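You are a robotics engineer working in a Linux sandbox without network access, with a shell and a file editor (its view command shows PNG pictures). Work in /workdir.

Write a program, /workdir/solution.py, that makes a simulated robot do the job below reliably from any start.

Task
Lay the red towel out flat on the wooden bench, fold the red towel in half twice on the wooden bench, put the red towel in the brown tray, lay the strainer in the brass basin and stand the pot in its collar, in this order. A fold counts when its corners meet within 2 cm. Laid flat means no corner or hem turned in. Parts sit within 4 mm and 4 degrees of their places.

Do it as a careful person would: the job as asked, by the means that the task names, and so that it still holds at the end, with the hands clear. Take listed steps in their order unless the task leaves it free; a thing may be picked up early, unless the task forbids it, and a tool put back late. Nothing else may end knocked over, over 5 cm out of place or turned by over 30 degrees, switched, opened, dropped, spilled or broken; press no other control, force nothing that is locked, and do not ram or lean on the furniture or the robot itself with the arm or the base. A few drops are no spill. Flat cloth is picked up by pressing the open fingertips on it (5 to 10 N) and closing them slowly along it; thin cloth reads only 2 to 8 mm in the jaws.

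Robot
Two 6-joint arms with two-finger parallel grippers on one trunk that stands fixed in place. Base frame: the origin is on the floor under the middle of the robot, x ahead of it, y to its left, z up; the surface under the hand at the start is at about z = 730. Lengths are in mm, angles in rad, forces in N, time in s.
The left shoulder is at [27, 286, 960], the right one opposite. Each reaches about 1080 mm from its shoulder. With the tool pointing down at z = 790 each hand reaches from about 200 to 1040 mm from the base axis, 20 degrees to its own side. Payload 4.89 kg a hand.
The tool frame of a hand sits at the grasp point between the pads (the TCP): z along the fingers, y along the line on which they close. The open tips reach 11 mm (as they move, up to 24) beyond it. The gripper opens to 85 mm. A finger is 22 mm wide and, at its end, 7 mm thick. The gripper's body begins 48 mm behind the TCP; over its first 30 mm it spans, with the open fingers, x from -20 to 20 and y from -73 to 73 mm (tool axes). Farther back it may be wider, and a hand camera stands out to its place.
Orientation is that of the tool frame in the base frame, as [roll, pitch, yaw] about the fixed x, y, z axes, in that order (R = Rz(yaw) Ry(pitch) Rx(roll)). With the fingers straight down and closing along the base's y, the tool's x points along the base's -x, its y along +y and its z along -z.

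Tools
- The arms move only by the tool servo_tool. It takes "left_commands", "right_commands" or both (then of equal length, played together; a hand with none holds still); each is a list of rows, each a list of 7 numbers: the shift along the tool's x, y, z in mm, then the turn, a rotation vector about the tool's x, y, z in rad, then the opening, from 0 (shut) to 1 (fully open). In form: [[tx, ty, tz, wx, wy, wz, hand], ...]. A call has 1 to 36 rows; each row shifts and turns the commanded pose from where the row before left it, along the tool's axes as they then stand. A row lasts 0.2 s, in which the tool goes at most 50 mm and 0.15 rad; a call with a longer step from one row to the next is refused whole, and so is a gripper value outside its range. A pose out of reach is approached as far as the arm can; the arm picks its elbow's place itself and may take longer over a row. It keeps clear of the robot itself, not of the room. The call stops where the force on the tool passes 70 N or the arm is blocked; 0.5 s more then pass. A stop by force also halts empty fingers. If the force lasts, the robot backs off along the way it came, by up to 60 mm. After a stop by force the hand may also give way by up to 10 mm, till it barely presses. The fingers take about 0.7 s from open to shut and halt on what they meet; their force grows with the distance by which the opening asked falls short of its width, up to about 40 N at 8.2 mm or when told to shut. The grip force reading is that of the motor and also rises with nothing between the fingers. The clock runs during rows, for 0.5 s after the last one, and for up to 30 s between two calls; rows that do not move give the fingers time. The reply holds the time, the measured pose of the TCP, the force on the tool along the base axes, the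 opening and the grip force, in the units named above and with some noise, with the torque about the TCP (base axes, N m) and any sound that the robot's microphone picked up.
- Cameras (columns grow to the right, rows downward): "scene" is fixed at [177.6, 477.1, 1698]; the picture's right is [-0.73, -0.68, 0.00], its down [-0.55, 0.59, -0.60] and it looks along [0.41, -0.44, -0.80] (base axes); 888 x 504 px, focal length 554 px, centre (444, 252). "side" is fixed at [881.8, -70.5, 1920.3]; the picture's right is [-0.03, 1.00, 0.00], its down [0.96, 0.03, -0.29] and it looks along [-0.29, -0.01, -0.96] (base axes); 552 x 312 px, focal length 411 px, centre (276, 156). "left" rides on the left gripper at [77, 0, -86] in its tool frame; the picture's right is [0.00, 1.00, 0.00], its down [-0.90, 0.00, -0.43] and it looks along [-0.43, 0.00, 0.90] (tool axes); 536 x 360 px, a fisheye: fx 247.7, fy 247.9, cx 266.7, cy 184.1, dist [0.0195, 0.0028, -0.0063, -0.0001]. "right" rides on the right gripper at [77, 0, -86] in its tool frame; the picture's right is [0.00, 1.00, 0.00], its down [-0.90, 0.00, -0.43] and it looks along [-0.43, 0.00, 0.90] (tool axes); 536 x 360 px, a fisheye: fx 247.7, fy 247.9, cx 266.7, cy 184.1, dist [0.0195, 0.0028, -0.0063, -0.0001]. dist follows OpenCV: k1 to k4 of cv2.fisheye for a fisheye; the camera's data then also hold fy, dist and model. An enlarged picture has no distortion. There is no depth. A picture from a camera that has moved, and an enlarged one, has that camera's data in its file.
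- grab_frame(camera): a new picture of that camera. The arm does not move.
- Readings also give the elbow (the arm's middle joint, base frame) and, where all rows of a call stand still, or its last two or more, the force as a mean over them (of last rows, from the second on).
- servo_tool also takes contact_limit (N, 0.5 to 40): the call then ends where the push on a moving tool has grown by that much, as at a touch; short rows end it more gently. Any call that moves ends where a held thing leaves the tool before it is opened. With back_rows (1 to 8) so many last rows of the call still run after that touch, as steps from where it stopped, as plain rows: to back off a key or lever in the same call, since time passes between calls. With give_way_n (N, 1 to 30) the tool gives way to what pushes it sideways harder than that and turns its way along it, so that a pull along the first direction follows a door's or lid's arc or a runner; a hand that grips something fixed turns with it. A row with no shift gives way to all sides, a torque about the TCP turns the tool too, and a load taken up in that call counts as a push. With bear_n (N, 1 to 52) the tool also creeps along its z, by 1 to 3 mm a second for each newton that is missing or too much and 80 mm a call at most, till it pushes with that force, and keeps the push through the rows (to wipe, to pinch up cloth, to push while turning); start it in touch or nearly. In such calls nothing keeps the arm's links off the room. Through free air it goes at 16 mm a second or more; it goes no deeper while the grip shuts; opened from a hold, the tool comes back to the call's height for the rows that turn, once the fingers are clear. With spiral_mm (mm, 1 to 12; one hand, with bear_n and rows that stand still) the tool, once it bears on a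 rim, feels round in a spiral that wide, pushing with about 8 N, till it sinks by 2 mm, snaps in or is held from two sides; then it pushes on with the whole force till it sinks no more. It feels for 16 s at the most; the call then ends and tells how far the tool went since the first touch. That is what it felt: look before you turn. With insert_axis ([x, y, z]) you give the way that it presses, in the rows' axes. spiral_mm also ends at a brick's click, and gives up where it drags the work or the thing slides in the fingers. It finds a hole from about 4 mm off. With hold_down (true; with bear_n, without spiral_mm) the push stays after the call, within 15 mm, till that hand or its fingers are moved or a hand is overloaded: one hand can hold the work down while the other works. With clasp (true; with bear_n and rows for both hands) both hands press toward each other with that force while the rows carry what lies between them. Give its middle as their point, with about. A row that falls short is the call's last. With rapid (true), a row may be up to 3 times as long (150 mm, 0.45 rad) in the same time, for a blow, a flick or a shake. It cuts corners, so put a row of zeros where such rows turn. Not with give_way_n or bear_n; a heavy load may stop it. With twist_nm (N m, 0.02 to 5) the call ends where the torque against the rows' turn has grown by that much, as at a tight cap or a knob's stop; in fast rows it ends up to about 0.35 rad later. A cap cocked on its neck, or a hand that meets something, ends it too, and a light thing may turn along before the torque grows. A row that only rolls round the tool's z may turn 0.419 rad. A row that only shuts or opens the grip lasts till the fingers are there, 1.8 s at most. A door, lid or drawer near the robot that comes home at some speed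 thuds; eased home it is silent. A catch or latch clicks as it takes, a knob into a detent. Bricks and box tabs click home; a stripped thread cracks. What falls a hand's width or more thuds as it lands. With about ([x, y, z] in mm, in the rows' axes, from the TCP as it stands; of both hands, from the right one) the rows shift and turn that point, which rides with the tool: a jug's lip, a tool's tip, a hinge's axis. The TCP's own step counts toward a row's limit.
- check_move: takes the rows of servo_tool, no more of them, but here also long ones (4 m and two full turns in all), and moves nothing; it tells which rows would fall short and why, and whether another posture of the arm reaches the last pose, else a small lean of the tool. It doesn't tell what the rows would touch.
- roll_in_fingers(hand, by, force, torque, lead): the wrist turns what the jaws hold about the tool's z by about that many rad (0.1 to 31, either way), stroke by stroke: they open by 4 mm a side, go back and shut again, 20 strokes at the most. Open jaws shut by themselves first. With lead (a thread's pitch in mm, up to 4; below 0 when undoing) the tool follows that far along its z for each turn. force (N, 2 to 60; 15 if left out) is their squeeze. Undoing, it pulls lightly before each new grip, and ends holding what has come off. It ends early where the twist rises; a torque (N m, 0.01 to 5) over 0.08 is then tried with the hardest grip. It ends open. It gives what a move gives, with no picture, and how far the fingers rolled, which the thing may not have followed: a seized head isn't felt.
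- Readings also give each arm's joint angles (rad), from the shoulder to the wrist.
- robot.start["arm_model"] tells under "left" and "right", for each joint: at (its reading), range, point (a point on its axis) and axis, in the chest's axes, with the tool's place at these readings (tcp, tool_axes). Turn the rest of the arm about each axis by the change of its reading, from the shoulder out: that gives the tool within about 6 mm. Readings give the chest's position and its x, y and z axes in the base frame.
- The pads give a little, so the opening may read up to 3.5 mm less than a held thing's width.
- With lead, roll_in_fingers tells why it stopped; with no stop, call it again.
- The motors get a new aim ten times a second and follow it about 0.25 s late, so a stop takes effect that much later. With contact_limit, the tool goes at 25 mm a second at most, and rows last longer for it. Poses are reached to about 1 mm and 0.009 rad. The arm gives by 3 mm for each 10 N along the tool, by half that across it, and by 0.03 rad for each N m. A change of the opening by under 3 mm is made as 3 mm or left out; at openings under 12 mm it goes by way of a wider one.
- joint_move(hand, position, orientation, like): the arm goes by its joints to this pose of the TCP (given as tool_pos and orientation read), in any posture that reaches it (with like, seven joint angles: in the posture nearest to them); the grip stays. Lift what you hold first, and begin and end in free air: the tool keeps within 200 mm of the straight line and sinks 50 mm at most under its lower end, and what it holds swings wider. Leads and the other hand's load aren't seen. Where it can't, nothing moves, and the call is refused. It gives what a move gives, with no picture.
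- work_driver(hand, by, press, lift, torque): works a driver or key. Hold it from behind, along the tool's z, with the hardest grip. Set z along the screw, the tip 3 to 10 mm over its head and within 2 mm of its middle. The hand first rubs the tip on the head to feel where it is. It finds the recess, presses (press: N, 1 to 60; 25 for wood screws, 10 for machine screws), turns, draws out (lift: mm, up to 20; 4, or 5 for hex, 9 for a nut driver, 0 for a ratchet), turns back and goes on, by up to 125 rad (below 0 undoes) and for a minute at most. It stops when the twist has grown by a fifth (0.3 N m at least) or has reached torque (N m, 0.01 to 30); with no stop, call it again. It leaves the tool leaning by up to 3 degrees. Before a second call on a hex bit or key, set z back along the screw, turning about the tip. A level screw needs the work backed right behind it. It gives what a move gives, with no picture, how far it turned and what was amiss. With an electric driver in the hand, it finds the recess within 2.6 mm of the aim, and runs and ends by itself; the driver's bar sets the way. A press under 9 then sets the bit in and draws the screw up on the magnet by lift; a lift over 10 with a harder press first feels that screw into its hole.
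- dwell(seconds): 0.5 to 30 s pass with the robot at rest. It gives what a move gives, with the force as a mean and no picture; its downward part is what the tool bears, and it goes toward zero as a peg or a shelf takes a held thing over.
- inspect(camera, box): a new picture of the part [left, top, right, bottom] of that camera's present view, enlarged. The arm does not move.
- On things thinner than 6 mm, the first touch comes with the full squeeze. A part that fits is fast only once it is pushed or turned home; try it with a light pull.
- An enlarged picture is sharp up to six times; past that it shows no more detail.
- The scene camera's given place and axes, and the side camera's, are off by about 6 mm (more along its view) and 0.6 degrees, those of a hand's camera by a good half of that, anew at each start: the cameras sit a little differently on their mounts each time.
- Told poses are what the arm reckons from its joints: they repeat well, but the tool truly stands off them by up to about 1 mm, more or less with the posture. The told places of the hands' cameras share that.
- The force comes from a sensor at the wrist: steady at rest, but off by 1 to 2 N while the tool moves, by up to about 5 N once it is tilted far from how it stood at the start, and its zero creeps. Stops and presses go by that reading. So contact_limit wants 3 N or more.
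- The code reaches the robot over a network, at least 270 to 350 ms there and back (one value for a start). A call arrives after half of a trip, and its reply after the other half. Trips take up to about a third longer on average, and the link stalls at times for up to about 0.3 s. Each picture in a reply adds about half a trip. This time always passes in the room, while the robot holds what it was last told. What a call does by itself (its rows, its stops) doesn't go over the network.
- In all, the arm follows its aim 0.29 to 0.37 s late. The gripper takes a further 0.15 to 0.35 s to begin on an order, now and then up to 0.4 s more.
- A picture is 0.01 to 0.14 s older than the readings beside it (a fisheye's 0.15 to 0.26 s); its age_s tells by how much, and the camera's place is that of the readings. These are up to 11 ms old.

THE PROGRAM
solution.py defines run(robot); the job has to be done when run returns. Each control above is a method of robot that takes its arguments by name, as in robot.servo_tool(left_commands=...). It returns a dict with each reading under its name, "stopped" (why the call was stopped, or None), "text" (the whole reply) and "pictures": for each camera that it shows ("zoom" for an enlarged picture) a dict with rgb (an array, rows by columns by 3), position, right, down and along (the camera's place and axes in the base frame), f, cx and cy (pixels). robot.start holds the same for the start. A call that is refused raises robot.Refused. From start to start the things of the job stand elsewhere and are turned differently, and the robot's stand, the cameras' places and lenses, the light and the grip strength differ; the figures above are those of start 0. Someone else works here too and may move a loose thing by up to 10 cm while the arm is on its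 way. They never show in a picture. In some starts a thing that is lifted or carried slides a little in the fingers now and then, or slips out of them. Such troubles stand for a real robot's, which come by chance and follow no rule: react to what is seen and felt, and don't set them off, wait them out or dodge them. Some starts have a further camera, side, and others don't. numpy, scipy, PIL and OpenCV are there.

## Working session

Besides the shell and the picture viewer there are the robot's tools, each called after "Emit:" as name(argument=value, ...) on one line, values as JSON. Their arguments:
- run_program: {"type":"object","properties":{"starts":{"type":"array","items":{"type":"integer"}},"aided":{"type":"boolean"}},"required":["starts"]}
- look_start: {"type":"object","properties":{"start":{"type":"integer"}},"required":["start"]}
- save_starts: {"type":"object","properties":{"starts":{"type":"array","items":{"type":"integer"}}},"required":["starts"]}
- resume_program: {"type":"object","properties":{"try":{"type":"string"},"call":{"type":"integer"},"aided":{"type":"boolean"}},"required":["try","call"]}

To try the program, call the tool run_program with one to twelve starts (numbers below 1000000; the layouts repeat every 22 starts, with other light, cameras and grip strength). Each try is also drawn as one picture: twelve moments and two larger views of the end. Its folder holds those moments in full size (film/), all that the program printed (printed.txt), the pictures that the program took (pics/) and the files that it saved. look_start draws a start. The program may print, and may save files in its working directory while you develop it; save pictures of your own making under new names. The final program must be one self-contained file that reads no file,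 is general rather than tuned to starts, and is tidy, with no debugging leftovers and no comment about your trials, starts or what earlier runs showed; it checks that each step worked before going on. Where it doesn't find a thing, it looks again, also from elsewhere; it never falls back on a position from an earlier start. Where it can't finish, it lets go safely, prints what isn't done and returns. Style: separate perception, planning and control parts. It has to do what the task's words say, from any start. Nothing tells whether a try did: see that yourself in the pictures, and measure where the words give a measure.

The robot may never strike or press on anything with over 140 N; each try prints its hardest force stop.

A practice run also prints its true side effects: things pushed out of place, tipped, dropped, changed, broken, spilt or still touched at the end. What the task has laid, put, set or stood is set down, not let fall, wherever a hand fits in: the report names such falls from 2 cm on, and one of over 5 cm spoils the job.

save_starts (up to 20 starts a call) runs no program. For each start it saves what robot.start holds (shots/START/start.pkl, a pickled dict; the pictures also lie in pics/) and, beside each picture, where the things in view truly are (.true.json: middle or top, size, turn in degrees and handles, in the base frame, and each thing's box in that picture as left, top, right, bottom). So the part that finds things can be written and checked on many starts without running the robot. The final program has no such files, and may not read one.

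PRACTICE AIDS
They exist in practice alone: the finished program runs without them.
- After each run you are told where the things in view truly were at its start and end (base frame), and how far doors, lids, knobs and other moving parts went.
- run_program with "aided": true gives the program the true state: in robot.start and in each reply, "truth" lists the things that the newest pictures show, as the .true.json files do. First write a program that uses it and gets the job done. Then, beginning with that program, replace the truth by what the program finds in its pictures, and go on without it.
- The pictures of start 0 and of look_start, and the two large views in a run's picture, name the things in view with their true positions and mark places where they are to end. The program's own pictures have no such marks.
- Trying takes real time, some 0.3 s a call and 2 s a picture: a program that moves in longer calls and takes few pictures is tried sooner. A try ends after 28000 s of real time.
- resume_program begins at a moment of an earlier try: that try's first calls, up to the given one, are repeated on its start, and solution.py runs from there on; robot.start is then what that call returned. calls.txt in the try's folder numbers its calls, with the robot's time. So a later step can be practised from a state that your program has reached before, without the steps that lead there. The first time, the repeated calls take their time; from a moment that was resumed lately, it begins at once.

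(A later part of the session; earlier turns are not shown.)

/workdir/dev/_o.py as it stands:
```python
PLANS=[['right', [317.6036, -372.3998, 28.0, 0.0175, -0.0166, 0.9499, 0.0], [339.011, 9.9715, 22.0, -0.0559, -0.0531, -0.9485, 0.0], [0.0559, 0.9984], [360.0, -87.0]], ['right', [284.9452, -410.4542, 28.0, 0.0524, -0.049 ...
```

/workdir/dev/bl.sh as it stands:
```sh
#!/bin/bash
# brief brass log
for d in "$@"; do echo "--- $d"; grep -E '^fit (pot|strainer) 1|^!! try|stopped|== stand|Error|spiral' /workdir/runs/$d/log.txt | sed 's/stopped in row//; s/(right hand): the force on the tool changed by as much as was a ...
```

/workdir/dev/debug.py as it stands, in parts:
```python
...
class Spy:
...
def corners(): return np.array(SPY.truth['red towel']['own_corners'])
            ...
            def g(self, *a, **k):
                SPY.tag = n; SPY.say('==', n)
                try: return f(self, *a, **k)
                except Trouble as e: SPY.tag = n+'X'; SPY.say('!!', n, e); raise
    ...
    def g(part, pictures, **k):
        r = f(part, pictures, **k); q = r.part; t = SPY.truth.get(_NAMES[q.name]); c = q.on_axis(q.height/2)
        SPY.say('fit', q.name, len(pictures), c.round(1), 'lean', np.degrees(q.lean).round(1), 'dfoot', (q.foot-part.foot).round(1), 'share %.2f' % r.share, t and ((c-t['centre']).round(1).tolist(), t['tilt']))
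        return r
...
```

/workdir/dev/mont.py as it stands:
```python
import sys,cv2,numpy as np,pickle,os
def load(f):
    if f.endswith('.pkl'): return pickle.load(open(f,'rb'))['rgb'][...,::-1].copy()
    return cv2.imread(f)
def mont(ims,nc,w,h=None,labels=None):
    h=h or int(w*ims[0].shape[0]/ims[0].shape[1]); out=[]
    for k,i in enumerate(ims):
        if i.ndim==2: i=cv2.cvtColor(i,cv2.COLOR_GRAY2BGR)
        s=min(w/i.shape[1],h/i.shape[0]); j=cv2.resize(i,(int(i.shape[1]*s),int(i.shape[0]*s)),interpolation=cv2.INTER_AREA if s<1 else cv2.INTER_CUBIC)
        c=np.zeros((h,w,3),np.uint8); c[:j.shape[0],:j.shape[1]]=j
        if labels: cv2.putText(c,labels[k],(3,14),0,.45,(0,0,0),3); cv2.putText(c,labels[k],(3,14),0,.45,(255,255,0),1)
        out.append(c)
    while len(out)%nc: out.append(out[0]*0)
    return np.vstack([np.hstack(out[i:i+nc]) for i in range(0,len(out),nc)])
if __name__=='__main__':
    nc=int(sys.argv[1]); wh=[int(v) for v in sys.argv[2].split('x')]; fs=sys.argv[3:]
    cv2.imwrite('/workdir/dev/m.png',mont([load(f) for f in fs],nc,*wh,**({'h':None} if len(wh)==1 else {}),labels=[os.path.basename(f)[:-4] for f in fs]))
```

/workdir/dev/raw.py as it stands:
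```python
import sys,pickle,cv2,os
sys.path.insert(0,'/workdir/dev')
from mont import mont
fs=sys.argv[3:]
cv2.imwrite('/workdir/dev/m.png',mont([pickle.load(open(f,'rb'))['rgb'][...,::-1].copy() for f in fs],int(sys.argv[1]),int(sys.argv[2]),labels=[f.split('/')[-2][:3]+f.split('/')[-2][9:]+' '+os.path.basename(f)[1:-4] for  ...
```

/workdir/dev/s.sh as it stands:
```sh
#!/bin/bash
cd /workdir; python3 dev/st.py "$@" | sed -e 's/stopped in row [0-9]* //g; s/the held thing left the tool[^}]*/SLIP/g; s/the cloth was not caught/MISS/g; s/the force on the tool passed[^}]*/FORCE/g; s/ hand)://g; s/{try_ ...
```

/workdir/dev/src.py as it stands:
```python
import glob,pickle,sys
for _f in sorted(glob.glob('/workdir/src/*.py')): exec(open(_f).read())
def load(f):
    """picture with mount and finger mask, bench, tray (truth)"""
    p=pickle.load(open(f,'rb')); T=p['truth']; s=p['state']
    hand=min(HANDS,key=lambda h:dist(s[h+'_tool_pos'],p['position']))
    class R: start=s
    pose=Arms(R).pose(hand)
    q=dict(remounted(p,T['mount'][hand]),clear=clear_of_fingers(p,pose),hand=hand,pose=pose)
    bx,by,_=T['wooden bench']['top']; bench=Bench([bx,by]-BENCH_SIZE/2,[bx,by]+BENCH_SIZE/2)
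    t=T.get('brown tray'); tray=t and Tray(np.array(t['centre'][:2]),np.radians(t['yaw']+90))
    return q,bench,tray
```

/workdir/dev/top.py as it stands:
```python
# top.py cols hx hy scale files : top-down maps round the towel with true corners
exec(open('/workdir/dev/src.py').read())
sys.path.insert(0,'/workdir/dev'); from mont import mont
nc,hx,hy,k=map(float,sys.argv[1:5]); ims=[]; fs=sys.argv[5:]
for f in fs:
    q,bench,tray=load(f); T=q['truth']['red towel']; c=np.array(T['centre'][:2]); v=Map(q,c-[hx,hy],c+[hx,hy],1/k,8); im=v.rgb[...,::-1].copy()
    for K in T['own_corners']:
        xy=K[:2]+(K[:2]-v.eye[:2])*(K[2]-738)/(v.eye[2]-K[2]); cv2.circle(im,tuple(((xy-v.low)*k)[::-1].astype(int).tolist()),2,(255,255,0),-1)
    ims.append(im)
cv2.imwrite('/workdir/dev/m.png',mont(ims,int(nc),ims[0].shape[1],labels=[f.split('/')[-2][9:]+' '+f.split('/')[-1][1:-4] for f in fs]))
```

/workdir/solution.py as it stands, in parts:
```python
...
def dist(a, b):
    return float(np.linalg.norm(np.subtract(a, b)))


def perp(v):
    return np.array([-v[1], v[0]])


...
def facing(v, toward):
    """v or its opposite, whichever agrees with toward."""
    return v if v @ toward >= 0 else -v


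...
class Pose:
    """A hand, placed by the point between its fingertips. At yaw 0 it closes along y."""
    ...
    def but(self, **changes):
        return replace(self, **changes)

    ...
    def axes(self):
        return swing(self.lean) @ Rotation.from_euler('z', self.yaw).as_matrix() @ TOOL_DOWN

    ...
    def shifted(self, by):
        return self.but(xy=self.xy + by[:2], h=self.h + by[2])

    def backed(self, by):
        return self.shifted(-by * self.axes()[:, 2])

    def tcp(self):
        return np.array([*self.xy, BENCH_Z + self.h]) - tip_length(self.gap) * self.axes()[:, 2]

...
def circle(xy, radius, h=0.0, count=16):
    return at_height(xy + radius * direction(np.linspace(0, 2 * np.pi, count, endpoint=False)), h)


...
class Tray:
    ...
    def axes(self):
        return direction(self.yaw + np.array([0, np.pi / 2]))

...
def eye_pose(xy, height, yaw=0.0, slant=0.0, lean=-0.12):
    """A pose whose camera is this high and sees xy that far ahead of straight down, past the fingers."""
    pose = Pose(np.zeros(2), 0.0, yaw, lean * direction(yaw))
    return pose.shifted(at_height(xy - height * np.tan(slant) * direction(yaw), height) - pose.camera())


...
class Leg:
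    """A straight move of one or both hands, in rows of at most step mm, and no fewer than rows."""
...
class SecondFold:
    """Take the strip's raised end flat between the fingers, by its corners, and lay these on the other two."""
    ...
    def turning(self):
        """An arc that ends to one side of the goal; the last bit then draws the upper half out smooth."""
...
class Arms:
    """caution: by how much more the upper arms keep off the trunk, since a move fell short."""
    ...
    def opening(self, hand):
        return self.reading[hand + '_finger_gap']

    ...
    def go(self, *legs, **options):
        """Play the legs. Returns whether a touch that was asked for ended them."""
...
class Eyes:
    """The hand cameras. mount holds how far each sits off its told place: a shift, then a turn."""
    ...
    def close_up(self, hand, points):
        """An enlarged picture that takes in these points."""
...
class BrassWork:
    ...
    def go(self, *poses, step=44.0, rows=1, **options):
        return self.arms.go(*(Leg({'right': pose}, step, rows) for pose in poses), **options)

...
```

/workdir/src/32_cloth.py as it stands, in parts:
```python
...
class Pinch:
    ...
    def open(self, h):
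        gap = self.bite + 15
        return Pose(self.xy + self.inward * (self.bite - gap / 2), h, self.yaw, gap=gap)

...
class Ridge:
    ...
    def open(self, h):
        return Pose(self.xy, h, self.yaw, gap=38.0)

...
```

```bash
cd /workdir; cat > dev/mk.sh <<'E'
#!/bin/bash
cd /workdir
if cat src/*.py "$@" dev/debug.py > solution.py && python3 -m py_compile solution.py; then echo built; else echo 'def run(robot): raise SystemExit("bad build")' > solution.py; echo BAD BUILD; fi
E
cat > dev/e81.py <<'E'
def run(robot):
    arms = Arms(robot); eyes = Eyes(robot, arms)
    mk = lambda v: Pose(np.array(v[:2]), v[2], v[3], np.array(v[4:6]), 0.0)
    hand, held, end, way, middle = min(PLANS, key=lambda p: dist(mk(p[1]).tcp(), arms.reading[p[0] + '_tool_pos']))
    plan = SecondFold.__new__(SecondFold)
    plan.hand, plan.held, plan.end, plan.way, middle = hand, mk(held), mk(end), np.array(way), np.array(middle); out = -perp(plan.way); end = plan.end; way = plan.way
    arms.aim[hand] = plan.held
    def show(name):
        SPY.tag = name; eyes.close_up('left', circle(middle + [0, 40], 120))
        print(name, (corners() - [*end.xy, 730]).round().astype(int).T.tolist(), arms.opening(hand))
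    legs = plan.turning(); legs[0].goals['left'] = eye_pose(middle + [0, 50], 360, -2.7, 0.9, 0.4)
    arms.go(*legs); show('land')
    opened = end.but(gap=20.0).shifted(10 * facing(end.axes()[:, 1], np.array([0, 0, 1])))
    low = opened.but(h=opened.h - DOWN, xy=opened.xy - IN * way)
    half = low.but(xy=low.xy - 30 * out)
    arms.go(Leg({hand: opened}, rows=3), Leg({hand: low}, rows=2), Leg({hand: half}, step=6)); show('half')
    gone = low.but(xy=low.xy - 65 * out)
    arms.go(Leg({hand: gone}, step=6), {hand: gone.backed(70)}); show('end')
DOWN, IN = 3, 3
E
dev/mk.sh dev/_o.py dev/e81.py; grep -c "DOWN, IN" solution.py; W=2500 dev/s.sh runs/125_*; python3 dev/off.py 125; grep -n "is_folded\|^!!" runs/125_start274/log.txt | cut -c1-200
```

```text
built
1
125_start274 tSSkc
  t=594 flat z [5,8,1,5] h [4,4,0,3] in [0,-1,-3,1] f1 R [-17,1,7] L [3,2,7] True,[153,423],0.519,0.012 
   f2 x[24,25,0,2] y[10,-9,0,2] z[8,33,2,6] P27 D41 False,[154,215],0.262,0.143 tttSS {spread a pose was out of reach} RSkkSkc
  t=951 flat z [3,3,1,9] h [2,1,1,4] in [1,6,0,1] f1 R [-2,2,10] L [4,-6,9] True,[151,422],0.526,0.006 
   f2 x[11,9,0,3] y[-1,-11,0,-5] z[7,13,2,10] P14 D18 False,[154,212],0.262,0.077 ttttS {spread a pose was out of reach} RS {spread a pose was out of reach} RS {spread a pose was out of reach} RtS {spread a pose was out of reach} RS {spread a pose was out of reach} RS {spread a pose was out of reach} RtSSkkc
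  t=1560 flat z [6,7,1,1] h [1,3,0,0] in [5,-6,3,0] f1 R [0,8,16] L [2,7,-1] True,[155,423],0.517,0.017 
   f2 x[29,5,0,1] y[-6,1,0,6] z[7,27,8,9] P30 D32 True,[152,213],0.268,0.006 k
   f2 x[29,3,0,0] y[-12,2,0,5] z[4,23,6,7] P34 D35 True,[152,213],0.268,0.008  STOW
   f2 x[29,4,0,0] y[-12,-1,0,2] z[9,29,13,15] P32 D34 True,[157,216],0.279,0.008  B B end t=1820
125_start274 g 2.5 off [-49. -32.] z0 [30 23] low-end -44.0 res [[23, 9, 8], [24, -10, 33]]
125_start274 g 2.5 off [-47. -45.] z0 [38 28] low-end -42.0 res [[10, 2, 7], [8, -8, 13]]
125_start274 g 2.5 off [-46. -46.] z0 [31 15] low-end -50.0 res [[28, -9, 7], [4, -2, 27]]
98:-- is_folded (1, np.True_, array([153., 423.]), np.float64(0.519), np.float64(0.012))
106:-- is_folded (2, np.False_, array([154., 215.]), np.float64(0.262), np.float64(0.143))
162:!! spread a pose was out of reach
237:-- is_folded (1, np.True_, array([151., 422.]), np.float64(0.526), np.float64(0.006))
245:-- is_folded (2, np.False_, array([154., 212.]), np.float64(0.262), np.float64(0.077))
298:!! spread a pose was out of reach
316:!! spread a pose was out of reach
334:!! spread a pose was out of reach
362:!! spread a pose was out of reach
380:!! spread a pose was out of reach
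398:!! spread a pose was out of reach
482:-- is_folded (1, np.True_, array([155., 423.]), np.float64(0.517), np.float64(0.017))
490:-- is_folded (2, np.True_, array([152., 213.]), np.float64(0.268), np.float64(0.006))
495:-- is_folded (2, np.True_, array([152., 213.]), np.float64(0.268), np.float64(0.008))
513:-- is_folded (2, np.True_, array([157., 216.]), np.float64(0.279), np.float64(0.008))
```

```bash
cd /workdir; grep -A1 "out of reach, appr" runs/125_start274/log.txt | cut -c1-420; cat dev/f2.py | head -30
```

```text
  [789] t=801.2 l [237.4, 349.3, 260.4] F[1.2, -1.7, -0.4] g3.2 r [229.2, -40.3, 223.5] F[-0.2, 2.0, -0.8] g2.9 left hand out of reach, approached as far as the arm can: row 17 (row 17: the arm would meet the robot's body; short by 41.0 mm and 0.07 rad)
   joints [-0.606, -0.328, 0.0, 2.269, 1.056, 1.466, 1.309] [0.408, -0.262, 0.0, 2.431, 2.131, 0.918, -1.021]
--
  [1567] t=1143.2 l [234.9, 411.9, 275.9] F[4.0, 1.4, 2.5] g3.2 r [232.3, -94.0, 268.0] F[0.5, 2.6, -0.7] g1.4 left hand out of reach, approached as far as the arm can: row 13 (row 13: the arm would meet the robot's body; short by 13.0 mm and 0.035 rad) | the left upper arm leant on something, up to 8 N
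   joints [-0.916, -0.288, 0.0, 2.232, 0.97, 1.531, 0.962] [0.354, -0.316, 0.0, 2.231, 1.637, 1.091, -1.002]
--
  [1686] t=1184.3 l [235.6, 403.4, 262.7] F[0.6, -2.0, -0.8] g2.9 r [231.1, -87.3, 238.4] F[0.1, 2.7, -0.6] g2.5 left hand out of reach, approached as far as the arm can: row 15 (row 15: the arm would meet the robot's body; short by 31.0 mm and 0.087 rad)
   joints [-0.852, -0.241, 0.0, 2.248, 1.004, 1.534, 1.082] [0.386, -0.257, 0.0, 2.269, 1.737, 1.098, -0.972]
--
  [1805] t=1223.7 l [237.4, 397.4, 249.9] F[4.5, 1.0, 1.6] g4.0 r [232.4, -80.2, 249.9] F[0.0, 2.5, -0.8] g2.9 left hand out of reach, approached as far as the arm can: row 16 (row 16: the arm would meet the robot's body; short by 7.0 mm and 0.017 rad) | the left upper arm leant on something, up to 7 N
   joints [-0.792, -0.187, 0.0, 2.257, 1.038, 1.536, 1.176] [0.435, -0.209, 0.0, 2.19, 1.67, 1.136, -0.904]
--
  [1954] t=1288.5 l [233.4, 345.1, 128.7] F[-1.5, 0.0, -1.3] g2.5 r [228.1, -38.9, 124.2] F[0.4, 0.0, -1.3] g3.6 left hand out of reach, approached as far as the arm can: row 22 (row 22: the arm would meet the robot's body; short by 5.0 mm and 0.017 rad)
   joints [-0.709, -0.187, 0.0, 2.566, 1.552, 1.422, 1.115] [0.361, 0.044, 0.0, 2.635, 2.672, 0.831, -1.052]
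--
  [2059] t=1329.6 l [237.6, 373.0, 240.9] F[0.6, 0.1, -1.2] g2.9 r [231.4, -60.9, 218.8] F[-0.2, 0.6, -0.7] g2.2 left hand out of reach, approached as far as the arm can: row 18 (row 18: the arm would meet the robot's body; short by 30.0 mm and 0.105 rad)
   joints [-0.682, -0.202, 0.0, 2.281, 1.08, 1.511, -1.834] [0.433, -0.208, 0.0, 2.318, 1.916, 1.052, -0.948]
--
  [2146] t=1370.2 l [235.1, 408.5, 254.6] F[0.1, -1.4, -0.9] g2.9 r [232.1, -92.0, 240.7] F[0.3, 2.3, -0.1] g2.5 left hand out of reach, approached as far as the arm can: row 15 (row 15: the arm would meet the robot's body; short by 22.0 mm and 0.07 rad)
   joints [-0.85, -0.208, 0.0, 2.255, 1.026, 1.55, 1.086] [0.398, -0.227, 0.0, 2.227, 1.677, 1.136, -0.948]
exec(open('/workdir/dev/src.py').read())
import re
ims=[]
for d in sys.argv[1:]:
    L=open(d+'/log.txt').read().split('\n')
    for i,l in enumerate(L):
        if l=='== fold_again':
            m=[m for m in L[:i] if m.startswith('pic')][-1]; f=glob.glob(d+'/p%03d_*'%int(m.split()[1]))[0]
            q,b,tr=load(f); K=np.array(q['truth']['red towel']['own_corners']); K=K[np.argsort(K[:,1])[:2]]; K=K[np.argsort(-K[:,2])]
            t=find_towel(q,b,tr); across,along=t.axes(); held=RimGrip(tr,-79).held; r=t.view.raised(t.ends(held.xy+20*across,along)[0],22)
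            g=[re.findall(r' g([\d.]+)',x)[-1:] for x in L[i+1:i+3]]; pos=re.findall(r'\[([-\d., ]+)\] F',L[i+1])
            print(d[5:],'end %.0f'%tr.local(r)[1],[(*tr.local(k[:2]).round().astype(int).tolist(),int(k[2]-730)) for k in K],g,pos and tr.local(np.array(eval(pos[-1])[:2])).round(),next((x[13:70] for x in L[i:i+9] if x.startswith('-- is_f')),''))
            v=Map(q,tr.xy+[-170,60],tr.xy+[50,220],0.6,22); im=v.rgb.copy(); cv2.putText(im,d[-3:],(5,20),0,.6,(0,255,255),2); cv2.circle(im,tuple(int(x) for x in ((held.xy-v.low)/.6)[::-1]),4,(0,255,0),-1); ims.append(cv2.resize(im,(266,366)))
while len(ims)%6: ims.append(0*ims[0])
cv2.imwrite('/workdir/dev/m.png',np.vstack([np.hstack(ims[k:k+6]) for k in range(0,len(ims),6)])[...,::-1])
```

Emit:
resume_program(try="122_start274", call=127, aided=true)

```text
start 274: the program ran to its end; ended at 410 s after 10 calls; force stops 0; side effects: none; picture: runs/126_start274/film.png
truly, at the start (base frame, mm): red towel middle [560.0, 224.0, 750.0], its own corners [[678.0, 197.0, 731.0], [531.0, 227.0, 731.0], [512.0, 123.0, 731.0], [642.0, 304.0, 731.0]], 23% lying open; wooden bench top [678.0, -170.0, 730.0], turned 90.0 degrees; towel tray top [404.0, -455.0, 735.0], turned -88.0 degrees; brass basin middle [641.0, -263.0, 754.0], turned -62.0 degrees; brass strainer middle [698.0, -571.0, 744.0], turned 106.0 degrees; brass water pot middle [798.0, -407.0, 783.0], turned 74.0 degrees; brown tray middle [404.0, -455.0, 741.0], turned -88.0 degrees; reed mat middle [678.0, -435.0, 732.0], turned -90.0 degrees
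truly, at the end (base frame, mm): red towel middle [358.0, -30.0, 734.0], its own corners [[294.0, 75.0, 735.0], [301.0, 60.0, 746.0], [299.0, 67.0, 755.0], [292.0, 73.0, 733.0]], 26% lying open; wooden bench top [678.0, -170.0, 730.0], turned 90.0 degrees; towel tray top [404.0, -455.0, 735.0], turned -88.0 degrees; brass basin middle [641.0, -263.0, 754.0], turned -62.0 degrees; brass strainer middle [698.0, -571.0, 744.0], turned 106.0 degrees; brass water pot middle [798.0, -407.0, 783.0], turned 74.0 degrees
land [[-48, -30, -46, -49], [18, -4, 10, 15], [8, 8, 29, 7]] 2.5
half [[-47, -44, -42, -49], [18, -8, -1, 15], [8, 24, 40, 7]] 20.5
end [[-48, -41, -43, -50], [18, 3, 10, 16], [5, 16, 25, 3]] 20.5
```

```bash
cd /workdir; python3 dev/raw.py 3 600 $(ls runs/126_start274/p*.pkl); echo
```

```text
(no output)
```

View /workdir/dev/m.png

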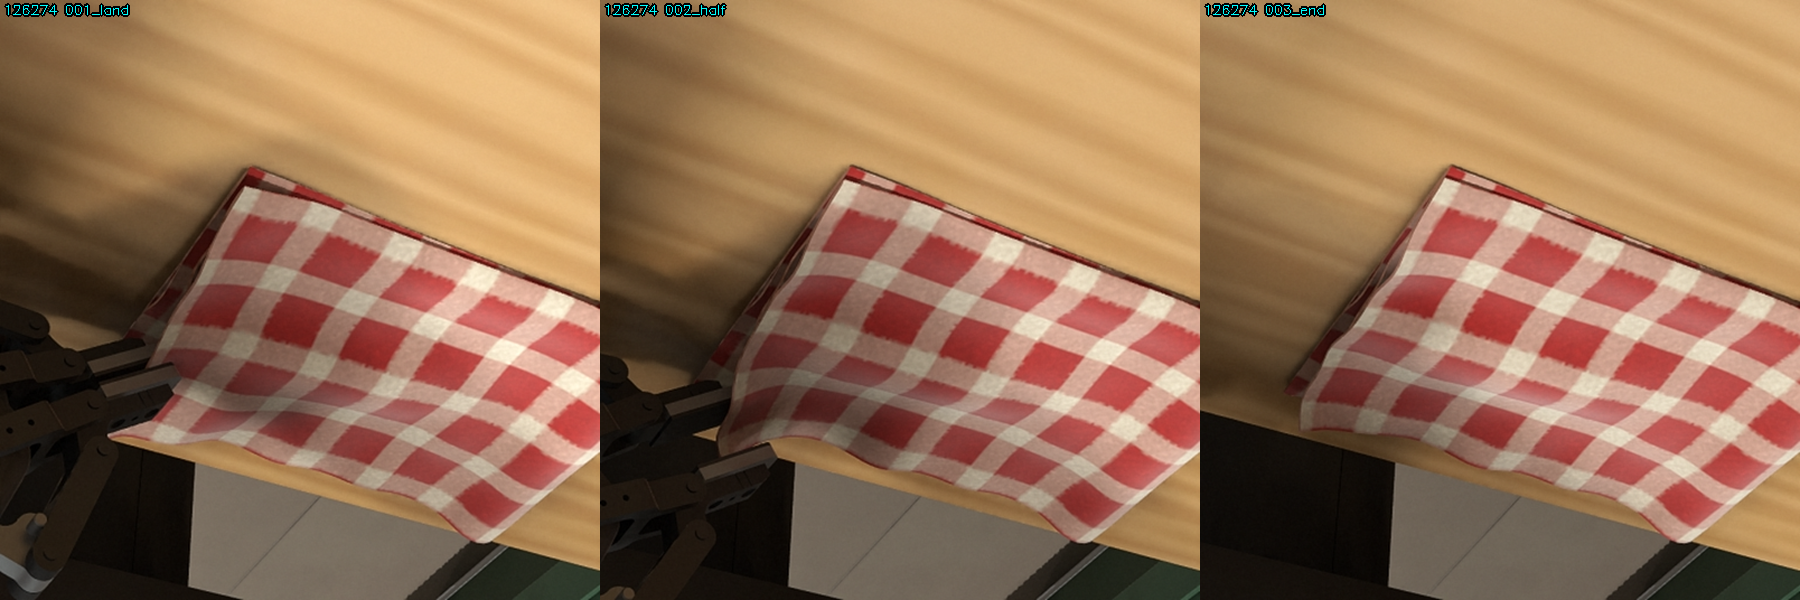

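```bash
cd /workdir; cat > dev/nr.py <<'E'
import glob,os,re,pickle,numpy as np
R=[]
for d in sorted(glob.glob('runs/*_start*')):
    if int(d[5:8])<100 or not os.path.exists(d+'/log.txt'): continue
    T=open(d+'/log.txt').read(); fs=sorted(glob.glob(d+'/p*spread*.pkl'))
    if not fs: continue
    edge=pickle.load(open(fs[0],'rb'))['truth']['wooden bench']['top'][0]-410
    for seg in T.split('\n== '):
        if not seg.startswith('spread'): continue
        m=re.findall(r' l (\[[^\]]*\]) F\[[^\]]*\] g([\d.]+) r (\[[^\]]*\])',seg)
        m=[x for x in m if float(x[1])<10]
        if len(m)<2 or ('!!' in seg and 'reach' not in seg): continue
        yl,yr=eval(m[-1][0])[1],eval(m[-1][2])[1]
        R.append((round(np.hypot(edge-105,420-yl)),d[5:],edge,yl,yr,'FAIL'*('reach' in seg),'leant'*('leant' in seg)))
for r in sorted(R)[:48]: print(*r)
print([r for r in sorted(R)[48:] if r[5] or r[6]], len(R))
E
python3 dev/nr.py; grep -l leant runs/1*/log.txt; python3 dev/top.py 3 130 150 2 $(ls runs/125_start274/p*fold_again.pkl | sed -n '1p;3p;5p')
```

```text
149 114_start203 218.0 323.0 -187.7 FAIL 
163 125_start274 268.0 408.5 -92.0 FAIL 
163 125_start274 268.0 411.9 -94.0 FAIL leant
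164 125_start274 268.0 403.4 -87.3 FAIL 
165 125_start274 268.0 397.4 -80.2 FAIL leant
166 125_start274 268.0 389.1 -89.3  
167 125_start274 268.0 382.5 -75.8  
170 125_start274 268.0 373.0 -60.9 FAIL 
172 114_start218 218.0 290.4 -209.9 FAIL 
172 125_start274 268.0 365.0 -53.1  
173 114_start218 218.0 289.4 -208.1 FAIL 
173 122_start260 218.0 289.3 -208.5  
174 122_start274 268.0 358.7 -53.7 FAIL 
174 125_start274 268.0 359.1 -53.5  
175 119_start225 218.0 285.9 -140.8  
175 122_start274 268.0 355.1 -49.8  
175 125_start274 268.0 357.0 -50.7  
176 122_start262 218.0 285.1 -223.8  
177 122_start274 268.0 350.2 -44.9  
178 125_start274 268.0 347.6 -40.2  
178 125_start274 268.0 349.3 -40.3 FAIL 
179 125_start274 268.0 345.1 -38.9 FAIL 
180 122_start274 268.0 344.7 -39.1 FAIL leant
180 125_start274 268.0 344.4 -38.9  
181 122_start274 268.0 342.0 -36.9  
186 114_start212 218.0 272.7 -195.8  
190 119_start225 218.0 267.1 -122.5  
192 114_start214 268.0 318.1 -215.9 FAIL 
192 119_start225 218.0 264.3 -116.9  
192 122_start262 218.0 264.5 -204.1  
193 121_start247 218.0 263.0 -128.3  
195 122_start258 268.0 313.0 -223.1  
196 119_start225 218.0 260.0 -115.1  
198 119_start223 268.0 307.5 -227.6  
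199 114_start203 218.0 255.7 -121.5  
200 114_start214 268.0 303.3 -206.1 FAIL 
203 114_start209 268.0 299.8 -219.1 FAIL 
207 114_start214 268.0 292.4 -193.1  
210 114_start216 218.0 242.9 -164.2  
210 114_start218 218.0 242.6 -161.5  
215 114_start209 268.0 279.8 -201.8  
216 119_start227 218.0 235.7 -237.5  
217 119_start228 268.0 276.4 -194.5  
217 119_start238 218.0 235.2 -153.9  
217 119_start240 218.0 234.5 -154.4  
217 121_start250 268.0 276.6 -196.6  
217 122_start255 268.0 277.0 -213.0  
217 122_start260 218.0 235.2 -154.8  
[(264, '119_start221', 318.0, 264.1, -178.3, '', 'leant')] 234
runs/114_start208/log.txt
runs/119_start221/log.txt
runs/121_start252/log.txt
runs/122_start274/log.txt
runs/125_start274/log.txt
```

View /workdir/dev/m.png

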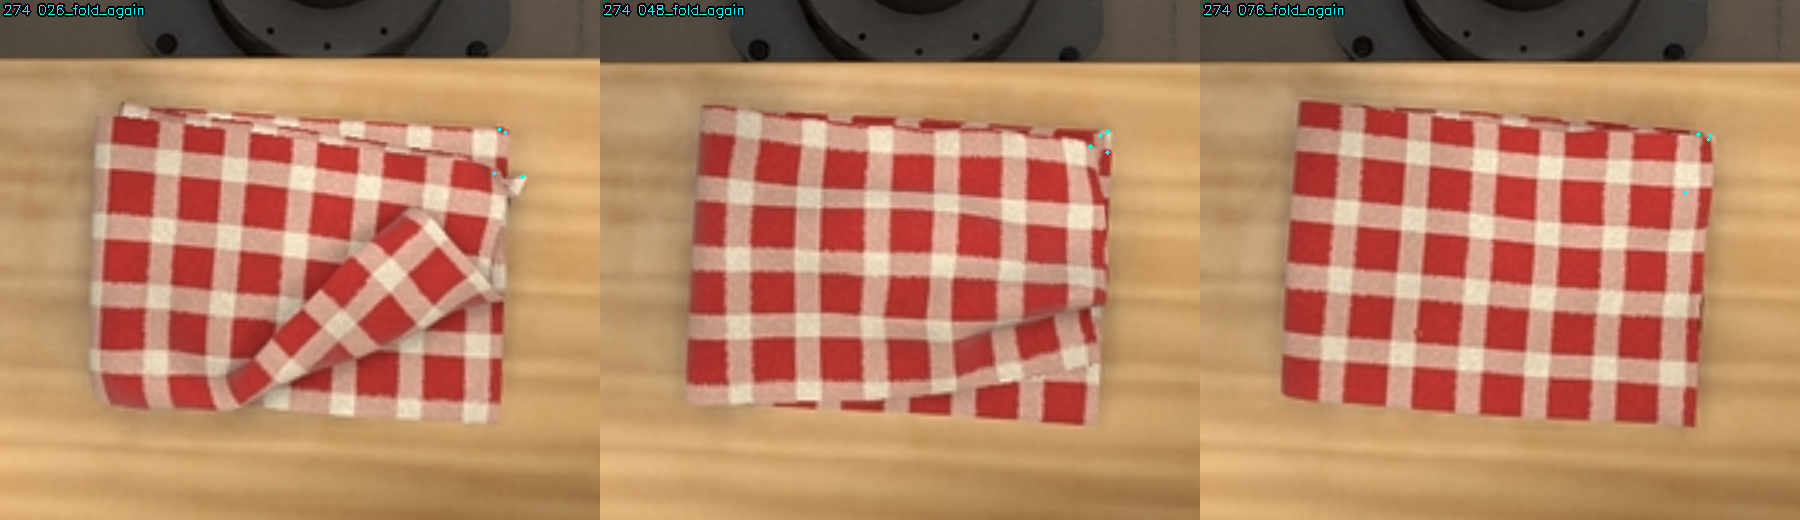

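```bash
cd /workdir; for r in 114_start208 119_start221 121_start252; do grep -B3 leant runs/$r/log.txt | cut -c1-260; echo; done; cat src/34_stack.py src/60_brass.py src/44_scene.py src/70_run.py
```

```text
  [868] t=343.7 l [584.0, 383.2, 113.5] F[0.3, -0.5, -0.2] g2.3 r [637.0, -27.1, 113.5] F[-0.1, 0.0, 0.1] g1.5 
  [887] t=347.9 l [519.5, 363.6, 356.8] F[0.4, -1.6, 1.6] g2.3 r [520.3, -55.8, 356.7] F[0.4, -2.9, -0.4] g1.5 
  [904] t=352.4 l [519.1, 424.5, 355.6] F[0.4, -4.4, 1.7] g2.3 r [520.3, -116.0, 356.6] F[0.2, 0.5, -0.3] g1.5 stopped in row 18 (right hand): the force on the tool changed by as much as was asked; the commanded pose now lies on the row's line, as far along as
  [917] t=355.4 l [245.7, 420.5, 308.4] F[16.0, 2.9, 5.4] g3.0 r [226.4, -107.0, 308.4] F[-0.3, 1.1, 0.1] g1.5 left hand out of reach, approached as far as the arm can: row 10 (row 10: the arm would meet the robot's body; short by 17.0 mm and 0.017 rad) | the 
   joints [-1.148, -0.499, 0.0, 2.22, 0.899, 1.424, 0.49] [0.215, -0.513, 0.0, 2.276, 1.539, 0.97, -1.216]
!! spread a pose was out of reach
== recover
  [957] t=363.1 l [586.0, 413.6, 43.1] F[0.7, -2.3, 2.1] g2.3 r [576.0, -106.2, 53.9] F[0.1, -0.8, 0.1] g1.5 the left upper arm leant on something, up to 18 N

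  [465] t=239.9 l [581.5, 251.9, 113.3] F[-0.3, -0.2, 0.0] g2.2 r [510.5, -124.5, 113.1] F[0.3, 0.0, -3.3] g5.9 stops so far: 2, the hardest at 70 N
  [494] t=244.5 l [520.0, 234.6, 357.7] F[0.0, -3.2, 0.0] g2.2 r [520.7, -154.0, 356.5] F[0.6, 3.9, -5.8] g5.9 stops so far: 2, the hardest at 70 N
  [509] t=247.8 l [520.7, 271.3, 357.3] F[1.2, -4.2, 0.0] g2.2 r [520.5, -190.7, 356.7] F[-0.6, 4.8, -6.0] g5.9 stops so far: 2, the hardest at 70 N | stopped in row 12 (left hand): the force on the tool changed by as much as was asked; the commanded pose now 
  [544] t=256.0 l [691.8, 266.3, 34.7] F[0.7, -1.5, -0.2] g2.2 r [688.2, -180.7, 34.2] F[-0.2, 3.2, -1.7] g1.5 the right upper arm leant on something, up to 36 N | heard: thud, thud | hardest press of base, trunk or arm so far: 35 N | stops so far: 2, the hard

  [388] t=153.7 l [546.1, 338.1, 113.3] F[0.3, -0.3, -0.5] g2.7 r [541.0, -28.1, 114.4] F[-0.3, -0.1, 0.0] g4.8 
  [401] t=157.4 l [520.4, 336.4, 358.0] F[-0.7, 0.6, 0.4] g2.7 r [521.0, -31.3, 358.8] F[-3.1, -0.8, -0.4] g4.4 
  [411] t=160.3 l [519.7, 366.8, 356.9] F[-1.1, -0.3, 0.8] g2.7 r [521.5, -63.6, 357.9] F[-2.9, 1.1, -1.0] g4.4 stopped in row 10 (right hand): the force on the tool changed by as much as was asked; the commanded pose now lies on the row's line, as far along a
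  [428] t=164.0 l [235.3, 360.3, 283.0] F[0.5, 0.9, 2.7] g2.7 r [227.7, -55.1, 266.6] F[-1.8, 0.3, 1.3] g4.4 left hand out of reach, approached as far as the arm can: row 13 (row 13: the arm would meet the robot's body; short by 20.0 mm and 0.017 rad) | the le
--
  [510] t=193.4 l [580.4, 331.4, 113.5] F[0.6, 0.1, -0.6] g1.5 r [585.8, -51.8, 113.2] F[-0.3, 0.0, 0.0] g2.0 
  [523] t=197.2 l [519.5, 344.8, 357.3] F[-0.7, 1.0, 0.9] g1.5 r [519.9, -43.2, 357.3] F[-3.0, -1.0, -0.9] g2.0 
  [535] t=201.2 l [519.5, 398.2, 356.2] F[-1.0, -0.7, 0.7] g1.5 r [519.1, -95.3, 356.4] F[-3.1, 1.3, -0.4] g2.0 stopped in row 16 (left hand): the force on the tool changed by as much as was asked; the commanded pose now lies on the row's line, as far along as
  [547] t=204.9 l [233.4, 393.3, 300.6] F[4.5, 2.3, 7.7] g1.5 r [230.0, -84.6, 267.1] F[-1.3, 2.1, 2.2] g2.0 left hand out of reach, approached as far as the arm can: row 13 (row 13: the arm would meet the robot's body; short by 36.0 mm and 0.035 rad) | the le
--
== recover
  dwell 1.5 2.0
  dwell 1.5 2.0
  [578] t=212.8 l [587.9, 390.2, 47.3] F[-1.4, 0.0, 1.0] g1.5 r [587.4, -86.1, 55.1] F[-1.7, 0.4, 1.6] g2.0 the left upper arm leant on something, up to 11 N
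--
  [930] t=339.8 l [590.5, 374.2, 113.7] F[0.3, -0.9, -0.5] g2.4 r [596.6, -43.9, 113.4] F[-0.7, -0.6, 0.0] g1.5 
  [946] t=344.3 l [520.9, 361.4, 357.0] F[-0.6, 0.6, 0.5] g2.4 r [519.4, -59.4, 356.6] F[-3.4, -0.7, 0.0] g1.5 
  [962] t=348.9 l [518.8, 424.7, 356.4] F[-0.9, -2.3, 0.8] g2.4 r [518.6, -123.3, 355.7] F[-3.5, 2.2, -0.5] g1.5 stopped in row 18 (left hand): the force on the tool changed by as much as was asked; the commanded pose now lies on the row's line, as far along a
  [978] t=352.6 l [230.8, 418.9, 299.7] F[1.1, -0.5, 3.1] g2.7 r [230.4, -108.9, 267.7] F[-1.4, 2.2, 2.3] g1.5 left hand out of reach, approached as far as the arm can: row 13 (row 13: the arm would meet the robot's body; short by 36.0 mm and 0.035 rad) | the 
--
  [1105] t=405.9 l [530.1, 351.8, 113.4] F[0.4, -0.9, -0.2] g2.4 r [651.2, -2.3, 113.8] F[-1.0, 0.2, 0.1] g3.6 
  [1119] t=409.7 l [520.6, 340.3, 357.5] F[-1.0, 0.1, 0.1] g2.4 r [519.4, -36.9, 356.7] F[-3.6, -0.9, -0.9] g3.2 
  [1135] t=414.5 l [519.8, 409.4, 355.2] F[-0.4, 0.7, 0.7] g2.4 r [519.4, -106.7, 355.8] F[-3.7, -0.6, -0.1] g1.5 stopped in row 20 (right hand): the force on the tool changed by as much as was asked; the commanded pose now lies on the row's line, as far along
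  [1151] t=418.2 l [234.8, 405.0, 304.3] F[11.5, 5.2, 7.5] g2.7 r [230.2, -95.1, 268.1] F[-1.5, -0.8, 2.0] g0.0 left hand out of reach, approached as far as the arm can: row 13 (row 13: the arm would meet the robot's body; short by 39.0 mm and 0.052 rad) | the
--
== recover
  dwell 2.7 0.0
  dwell 2.7 0.0
  [1187] t=426.0 l [585.6, 398.0, 45.3] F[-1.6, 0.1, 1.9] g2.4 r [584.6, -96.6, 53.6] F[-2.0, -0.4, 1.9] g0.0 the left upper arm leant on something, up to 15 N

# ---------------------------------------------------------------------------
# Planning: the brass parts
# ---------------------------------------------------------------------------

def place_of(part, basin):
    strainer = STRAINER.seated_in(basin)
    return strainer if part.name == strainer.name else part.seated_in(strainer)


def in_line(part, others, yaw):
    """By how many mm the other parts reach into a slanting view of this one."""
    line = part.xy + np.outer([-90, 90], direction(yaw))
    return sum(max(0, part.radius + 10 - other.clearance(line).min()) for other in others)


def side_views(part, others, bench):
    """Two poses of the right hand that see the part at a slant, clearly and about square to each other."""
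    middle = part.on_axis(part.height / 2)
    slant = 0.75 + (middle[2] - BENCH_Z) / 350
    poses = [eye_pose(middle[:2], 290 * np.cos(slant), yaw, slant, slant - 0.45).shifted([0, 0, middle[2] - BENCH_Z])
             for yaw in np.arange(-2.2, 0.9, 0.2)]

    def cost(pair):
        unfit = sum(abs(overreach('right', pose)) + (pose.yaw > 0.1 and pose.camera()[1] < bench.low[1] + 200)
                    for pose in pair)
        return 1000 * unfit + sum(in_line(part, others, pose.yaw) for pose in pair) + 60 * np.cos(pair[0].yaw - pair[1].yaw) ** 2

    return min(combinations(poses, 2), key=cost)


def grip_pose(part, others):
    """The open fingers round the part's top, along its axis."""
    yaw = min(np.arange(-1.8, 0.9, 0.2), key=lambda yaw: in_line(part, others, yaw) + 5 * abs(yaw + 0.4))
    x, y, z = part.on_axis(part.grip)
    return Pose(np.array([x, y]), z - BENCH_Z, yaw, part.lean, 80.0)


def carried(part, start, end):
    """Where a held part is once the hand has gone from start to end."""
    turn = end.axes() @ start.axes().T
    return replace(part, foot=end.tcp() + turn @ (part.foot - start.tcp()),
                   lean=start.with_axes(turn @ swing(part.lean) @ TOOL_DOWN).lean)


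def pose_to_set(part, pose, goal):
    """The pose in which the hand that now holds the part would hold it like goal."""
    turned = pose.tipped(np.subtract(goal.lean, part.lean))
    return turned.shifted(goal.foot - carried(part, pose, turned).foot)


def round_about(pose):
    """The pose, then those close round it, for a part that stops on the rim of its place."""
    ways = direction(np.pi / 3 * np.array([0, 3, 1, 4, 2, 5]))
    return [pose, *(pose.shifted(pose.axes()[:, :2] @ (3.5 * way)) for way in ways)]


def way_round(start, goal, radius, others):
    """Places by way of which a load of this radius passes the other parts."""
    line, places = np.linspace(start, goal, 30)[3:-3], []
    for other in others:
        nearest = line[np.argmin(other.clearance(line))]
        lacking = radius + 22 - other.clearance(nearest)
        if lacking > 0:
            places.append(nearest + lacking * unit(nearest - other.xy))
    return places


def righting(pot):
    """The grip across the lip of a pot that lies on its side, then the poses that turn it upright in the air."""
    x, y, z = pot.on_axis(pot.height)
    footward, tilt = unit(pot.lean), np.hypot(*pot.lean)
    plans = []
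    for angle, flip, turn in product((0.9, 1.15), (-np.pi, 0, np.pi), np.arange(-3, 3.1, 0.5)):
        grip = Pose(np.array([x, y]), z - BENCH_Z, heading(footward) + flip, (tilt - angle) * footward, 80.0).backed(-17)
        poses = [pose_to_set(pot, grip, pot.put(at_height(pot.xy, 66), share * pot.lean)) for share in (1, 0.7, 0.35, 0)]
        last, spin = poses[-1], Rotation.from_euler('z', turn).as_matrix()
        plans.append([grip, *poses, last.but(yaw=last.yaw + turn, lean=spin[:2, :2] @ last.lean)])

    def cost(poses):
        unfit = sum(abs(overreach('right', pose)) + (abs(wrist_roll('right', pose)) > 2.85) for pose in poses)
        return 10 * unfit + 0.2 * abs(poses[-1].yaw - poses[-2].yaw) + np.hypot(*poses[-1].lean)

    return min(plans, key=cost)


# ---------------------------------------------------------------------------
# The job: the brass parts
# ---------------------------------------------------------------------------

class BrassWork:
    """The right hand does all of this."""

    def __init__(self, arms, eyes, scene):
        self.arms, self.eyes, self.scene, self.parts = arms, eyes, scene, scene.parts
        self.calibrated = False

    def pose(self):
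        return self.arms.pose('right')

    def go(self, *poses, step=44.0, rows=1, **options):
        return self.arms.go(*(Leg({'right': pose}, step, rows) for pose in poses), **options)

    def others(self, *parts):
        return [other for other in self.parts.values() if all(other.clearance(part.xy) > 0 for part in parts)]

    def pictures_of(self, part):
        pictures, middle = [], part.on_axis(part.height / 2)
        for pose in side_views(part, self.others(part), self.scene.bench):
            self.go(pose)
            pictures.append(self.eyes.close_up('right', middle + 1.5 * (part.surface() - middle)))
        return pictures

    def measured(self, part, pictures, least=0.4, may_be_upset=False):
        best = fit_part(part, pictures)
        if best.share < least and may_be_upset:
            best = max((fit_part(guess, pictures) for guess in upsets(part)), key=lambda fit: fit.share)
        if best.share < least:
            raise Trouble(f'the {part.name} is not where it was')
        return best.part

    def hover(self, grip):
        """Bring the open hand near this grip and take a picture from there."""
        over = grip.backed(55)
        self.go(over.but(h=max(over.h, 145)), over)
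        return self.eyes.frame('right')

    def calibrate(self):
        strainer = self.parts['strainer']
        pictures = [*self.pictures_of(strainer), self.hover(grip_pose(strainer, self.others(strainer)))]
        self.go(self.pose().but(h=145))
        fit = fit_part(strainer, pictures, with_mount=True)
        if fit.share < 0.5 or np.linalg.norm(fit.mount[:3]) > 20:
            raise Trouble('the strainer is not where it was')
        self.parts['strainer'], self.calibrated = fit.part, True
        self.eyes.mount['right'] += fit.mount

    def grip(self, part, pose):
        width = 2 * part.profile[-1][0]
        if self.go(pose, step=5, contact_limit=6):
            raise Trouble(f'the fingers met the {part.name} from above')
        self.go(pose.but(gap=width), pose.but(gap=width, squeeze=True), rows=3)
        if abs(self.arms.opening('right') - width) > 5:
            raise Trouble(f'the {part.name} was not caught')

    def lift(self, part, z):
        """Raise the held part till its foot is at z, and level it. Returns where it then is."""
        start = self.pose()
        goal = replace(part, foot=np.array([*part.foot[:2], z]), lean=np.zeros(2))
        self.go(start.shifted([0, 0, (z - part.foot[2]) / 2]), pose_to_set(part, start, goal), step=20)
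        return carried(part, start, self.pose())

    def carry(self, part, pose, others):
        start = self.pose()
        places = [*way_round(start.xy, pose.xy, part.radius, others), pose.xy]
        self.go(*(start.but(xy=xy) for xy in places), pose, step=25)

    def lower(self, pose):
        if not self.go(pose, step=3, contact_limit=5):
            raise Trouble('there is nothing to set the part on')

    def let_go(self):
        pose = self.pose().but(gap=80.0, squeeze=False)
        self.go(pose.backed(5), rows=4)
        self.go(pose.backed(50), pose.backed(50).but(h=max(pose.h + 50, 145)))

    def stand_up(self, pot):
        grip, *turning = righting(pot)
        self.measured(pot, [self.hover(grip)])
        self.grip(pot, grip)
        self.go(*(pose.but(gap=self.pose().gap, squeeze=True) for pose in turning), step=20)
        self.lower(self.pose().shifted([0, 0, -35]))
        self.let_go()

    def held_above(self, part, z):
        """Lift the part and see how it sits in the fingers. One picture cannot tell a slight lean."""
        seen = self.measured(self.lift(part, z), [self.eyes.frame('right')])
        if np.hypot(*seen.lean) < 0.07:
            seen = seen.put(seen.middle, (0, 0))
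        return self.lift(seen, z) if seen.foot[2] < z - 5 else seen

    def touch_down(self, pose, depth):
        """Lower the held part onto what is under it at this pose. Returns how far above the pose it stopped."""
        self.go(self.pose().backed(6), pose.backed(depth + 13), step=8)
        self.lower(pose.backed(-7))
        return self.pose().h - pose.h

    def set_into(self, part, base, others):
        """A part that stops too high is on the rim, or has slid in the fingers: then it goes where it sinks deepest."""
        depth = base.height - base.seat
        held = self.held_above(part, base.surface()[:, 2].max() + 4 + part.height - part.grip)
        seated = pose_to_set(held, self.pose(), part.seated_in(base))
        self.carry(part, seated.backed(depth + 13), others)
        if not still_there(self.parts['basin'], self.eyes.frame('right')):
            raise Trouble('the basin is not where it was')
        poses, heights = round_about(seated), []
        for pose in poses:
            heights.append(self.touch_down(pose, depth))
            if heights[-1] < max(depth / 2, max(heights) - 0.8 * depth):
                break
        else:
            if np.ptp(heights) < depth / 2:
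                raise Trouble(f'the {part.name} would not go into the {base.name}')
            self.touch_down(poses[np.argmin(heights)], depth)
        self.let_go()

    def check_seat(self, part):
        """Look at the part in its place. If it sits askew, grip it again."""
        basin = self.parts['basin']
        pictures = self.pictures_of(basin if part is STRAINER else place_of(part, basin))
        goal = place_of(part, self.measured(basin, pictures, 0.2))
        fit = (fit_collar if part is STRAINER else fit_part)(goal, pictures)
        if fit.share < 0.2:
            raise Trouble(f'the {part.name} is not seen in its place')
        self.parts[part.name] = fit.part
        if dist(fit.part.foot, goal.foot) > 3.2 or dist(fit.part.lean, goal.lean) > 0.06:
            grip = grip_pose(fit.part, [])
            self.hover(grip)
            self.grip(part, grip)
            raise Trouble(f'the {part.name} sits askew')

    def try_to_stack(self, part):
        self.scene.find_parts(*{BASIN, part, POT})
        if not self.calibrated:
            self.calibrate()
        pictures = self.pictures_of(self.parts['basin'])
        basin = self.parts['basin'] = self.measured(self.parts['basin'], pictures)
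        base = basin if part is STRAINER else fit_collar(place_of(STRAINER, basin), pictures).part
        pictures = self.pictures_of(self.parts[part.name])
        loose = self.measured(self.parts[part.name], pictures, may_be_upset=True)
        if np.hypot(*loose.lean) > 0.8:
            self.stand_up(loose)
            raise Trouble(f'the {part.name} had fallen over')
        grip, others = grip_pose(loose, self.others(loose)), self.others(loose, base)
        loose = self.measured(loose, [*pictures, self.hover(grip)])
        self.grip(loose, grip)
        taken = self.pose()
        try:
            self.set_into(loose, base, others)
            self.check_seat(part)
        except Trouble:
            if self.pose().squeeze and self.arms.holds('right', 20):
                self.go(self.pose().backed(25), step=10)
                self.carry(part, taken.backed(35), others)
                self.lower(taken.backed(-15))
            raise

    def stack(self, part):
        retry(7, partial(self.try_to_stack, part), self.let_go)


class Scene:
    """Where the bench, the tray and the brass parts were last seen."""

    def __init__(self, arms, eyes):
        self.arms, self.eyes = arms, eyes
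        self.bench, self.tray, self.parts = None, None, {}

    def search(self, hand, poses, finders):
        """Look from one pose after another, till each of the finders has found its thing."""
        found = dict.fromkeys(finders)
        for pose in poses:
            self.arms.go({hand: pose})
            picture = self.eyes.frame(hand)
            found = {name: found[name] or finder(picture) for name, finder in finders.items()}
            if all(found.values()):
                return found
        raise Trouble('not in sight: the ' + ', the '.join(name for name in found if not found[name]))

    def over_bench(self, *places):
        return [eye_pose(self.bench.low + place[:2], 400, place[2]) for place in places]

    def find_bench(self):
        poses = [eye_pose(np.array(xy), 480, lean=-0.3) for xy in ((430, 330), (380, 120), (520, 540))]
        self.bench = self.arms.bench = self.search('left', poses, {'bench': find_bench})['bench']

    def find_tray(self, *poses):
        poses = poses or self.over_bench((140, 370, 0), (250, 500, 0), (260, 300, -1))
        self.tray = self.search('right', poses, {'tray': partial(find_tray, bench=self.bench)})['tray']
        return self.tray

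    def find_towel(self):
        poses = self.over_bench((300, 1020, 0), (300, 760, 0), (520, 950, 0))
        return self.search('left', poses, {'towel': partial(find_towel, bench=self.bench, tray=self.tray, res=2.0)})['towel']

    def find_parts(self, *parts):
        poses = self.over_bench((380, 350, 0), (470, 330, -1.3), (300, 480, 0), (480, 560, -1.3))
        finders = {part.name: partial(spot_part, bench=self.bench, part=part) for part in parts}
        self.parts.update(self.search('right', poses, finders))

    def survey(self):
        self.find_bench()
        self.find_parts(BASIN, STRAINER, POT)
        self.find_tray()
        first, second = (self.find_tray(eye_pose(self.tray.xy, 450, yaw)) for yaw in (-np.pi / 2, np.pi / 2))
        self.eyes.shift('right', (first.xy - second.xy) / 2)
        self.tray = replace(second, xy=(first.xy + second.xy) / 2)

    def clearance(self, xy):
        return np.min([thing.clearance(xy) for thing in (self.tray, *self.parts.values())], 0)

    def room(self, xy):
        """The room for a pinch at this place. It may come closer to the bench's edge than to a thing."""
        return min(self.clearance(xy), xy[0] - self.bench.low[0] + 25)


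# ---------------------------------------------------------------------------
# The job as a whole
# ---------------------------------------------------------------------------

def run(robot):
    arms = Arms(robot)
    eyes = Eyes(robot, arms)
    scene = Scene(arms, eyes)
    brass = BrassWork(arms, eyes, scene)
    steps = [('finding the things', partial(retry, 3, scene.survey, arms.withdraw)),
             ('folding the towel and putting it in the tray', lambda: TowelWork(arms, eyes, scene).do()),
             ('laying the strainer in the basin', partial(brass.stack, STRAINER)),
             ('standing the pot in its collar', partial(brass.stack, POT))]
    for done, (_, step) in enumerate(steps):
        try:
            step()
        except Trouble as trouble:
            print(f'Stopped: {trouble}. Not done: ' + '; '.join(name for name, _ in steps[done:]) + '.')
            break
    with suppress(Trouble):
        arms.withdraw()
```

```bash
cd /workdir; W=200 dev/bl.sh 122_start258 | grep -v "^pic\|find_parts" | sed -n '30,125p'
```

```text
fit pot 1 [ 822.7 -473.   860.2] lean [-2.4  1.3] dfoot [-0.1  1.1 -1.2] share 0.99 ([0.7, 1.0, -1.8], 1)
  [2112] t=1294.4 r [747.5, -370.8, 145.9] F[0.8, 0.1, -2.5] g52.8  7 touch
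  [2117] t=1298.2 r [744.4, -372.6, 146.9] F[0.5, 0.4, -0.7] g52.8  7 touch
  [2123] t=1303.0 r [751.9, -370.1, 132.0] F[1.1, 0.0, -1.4] g52.8  12 touch
```

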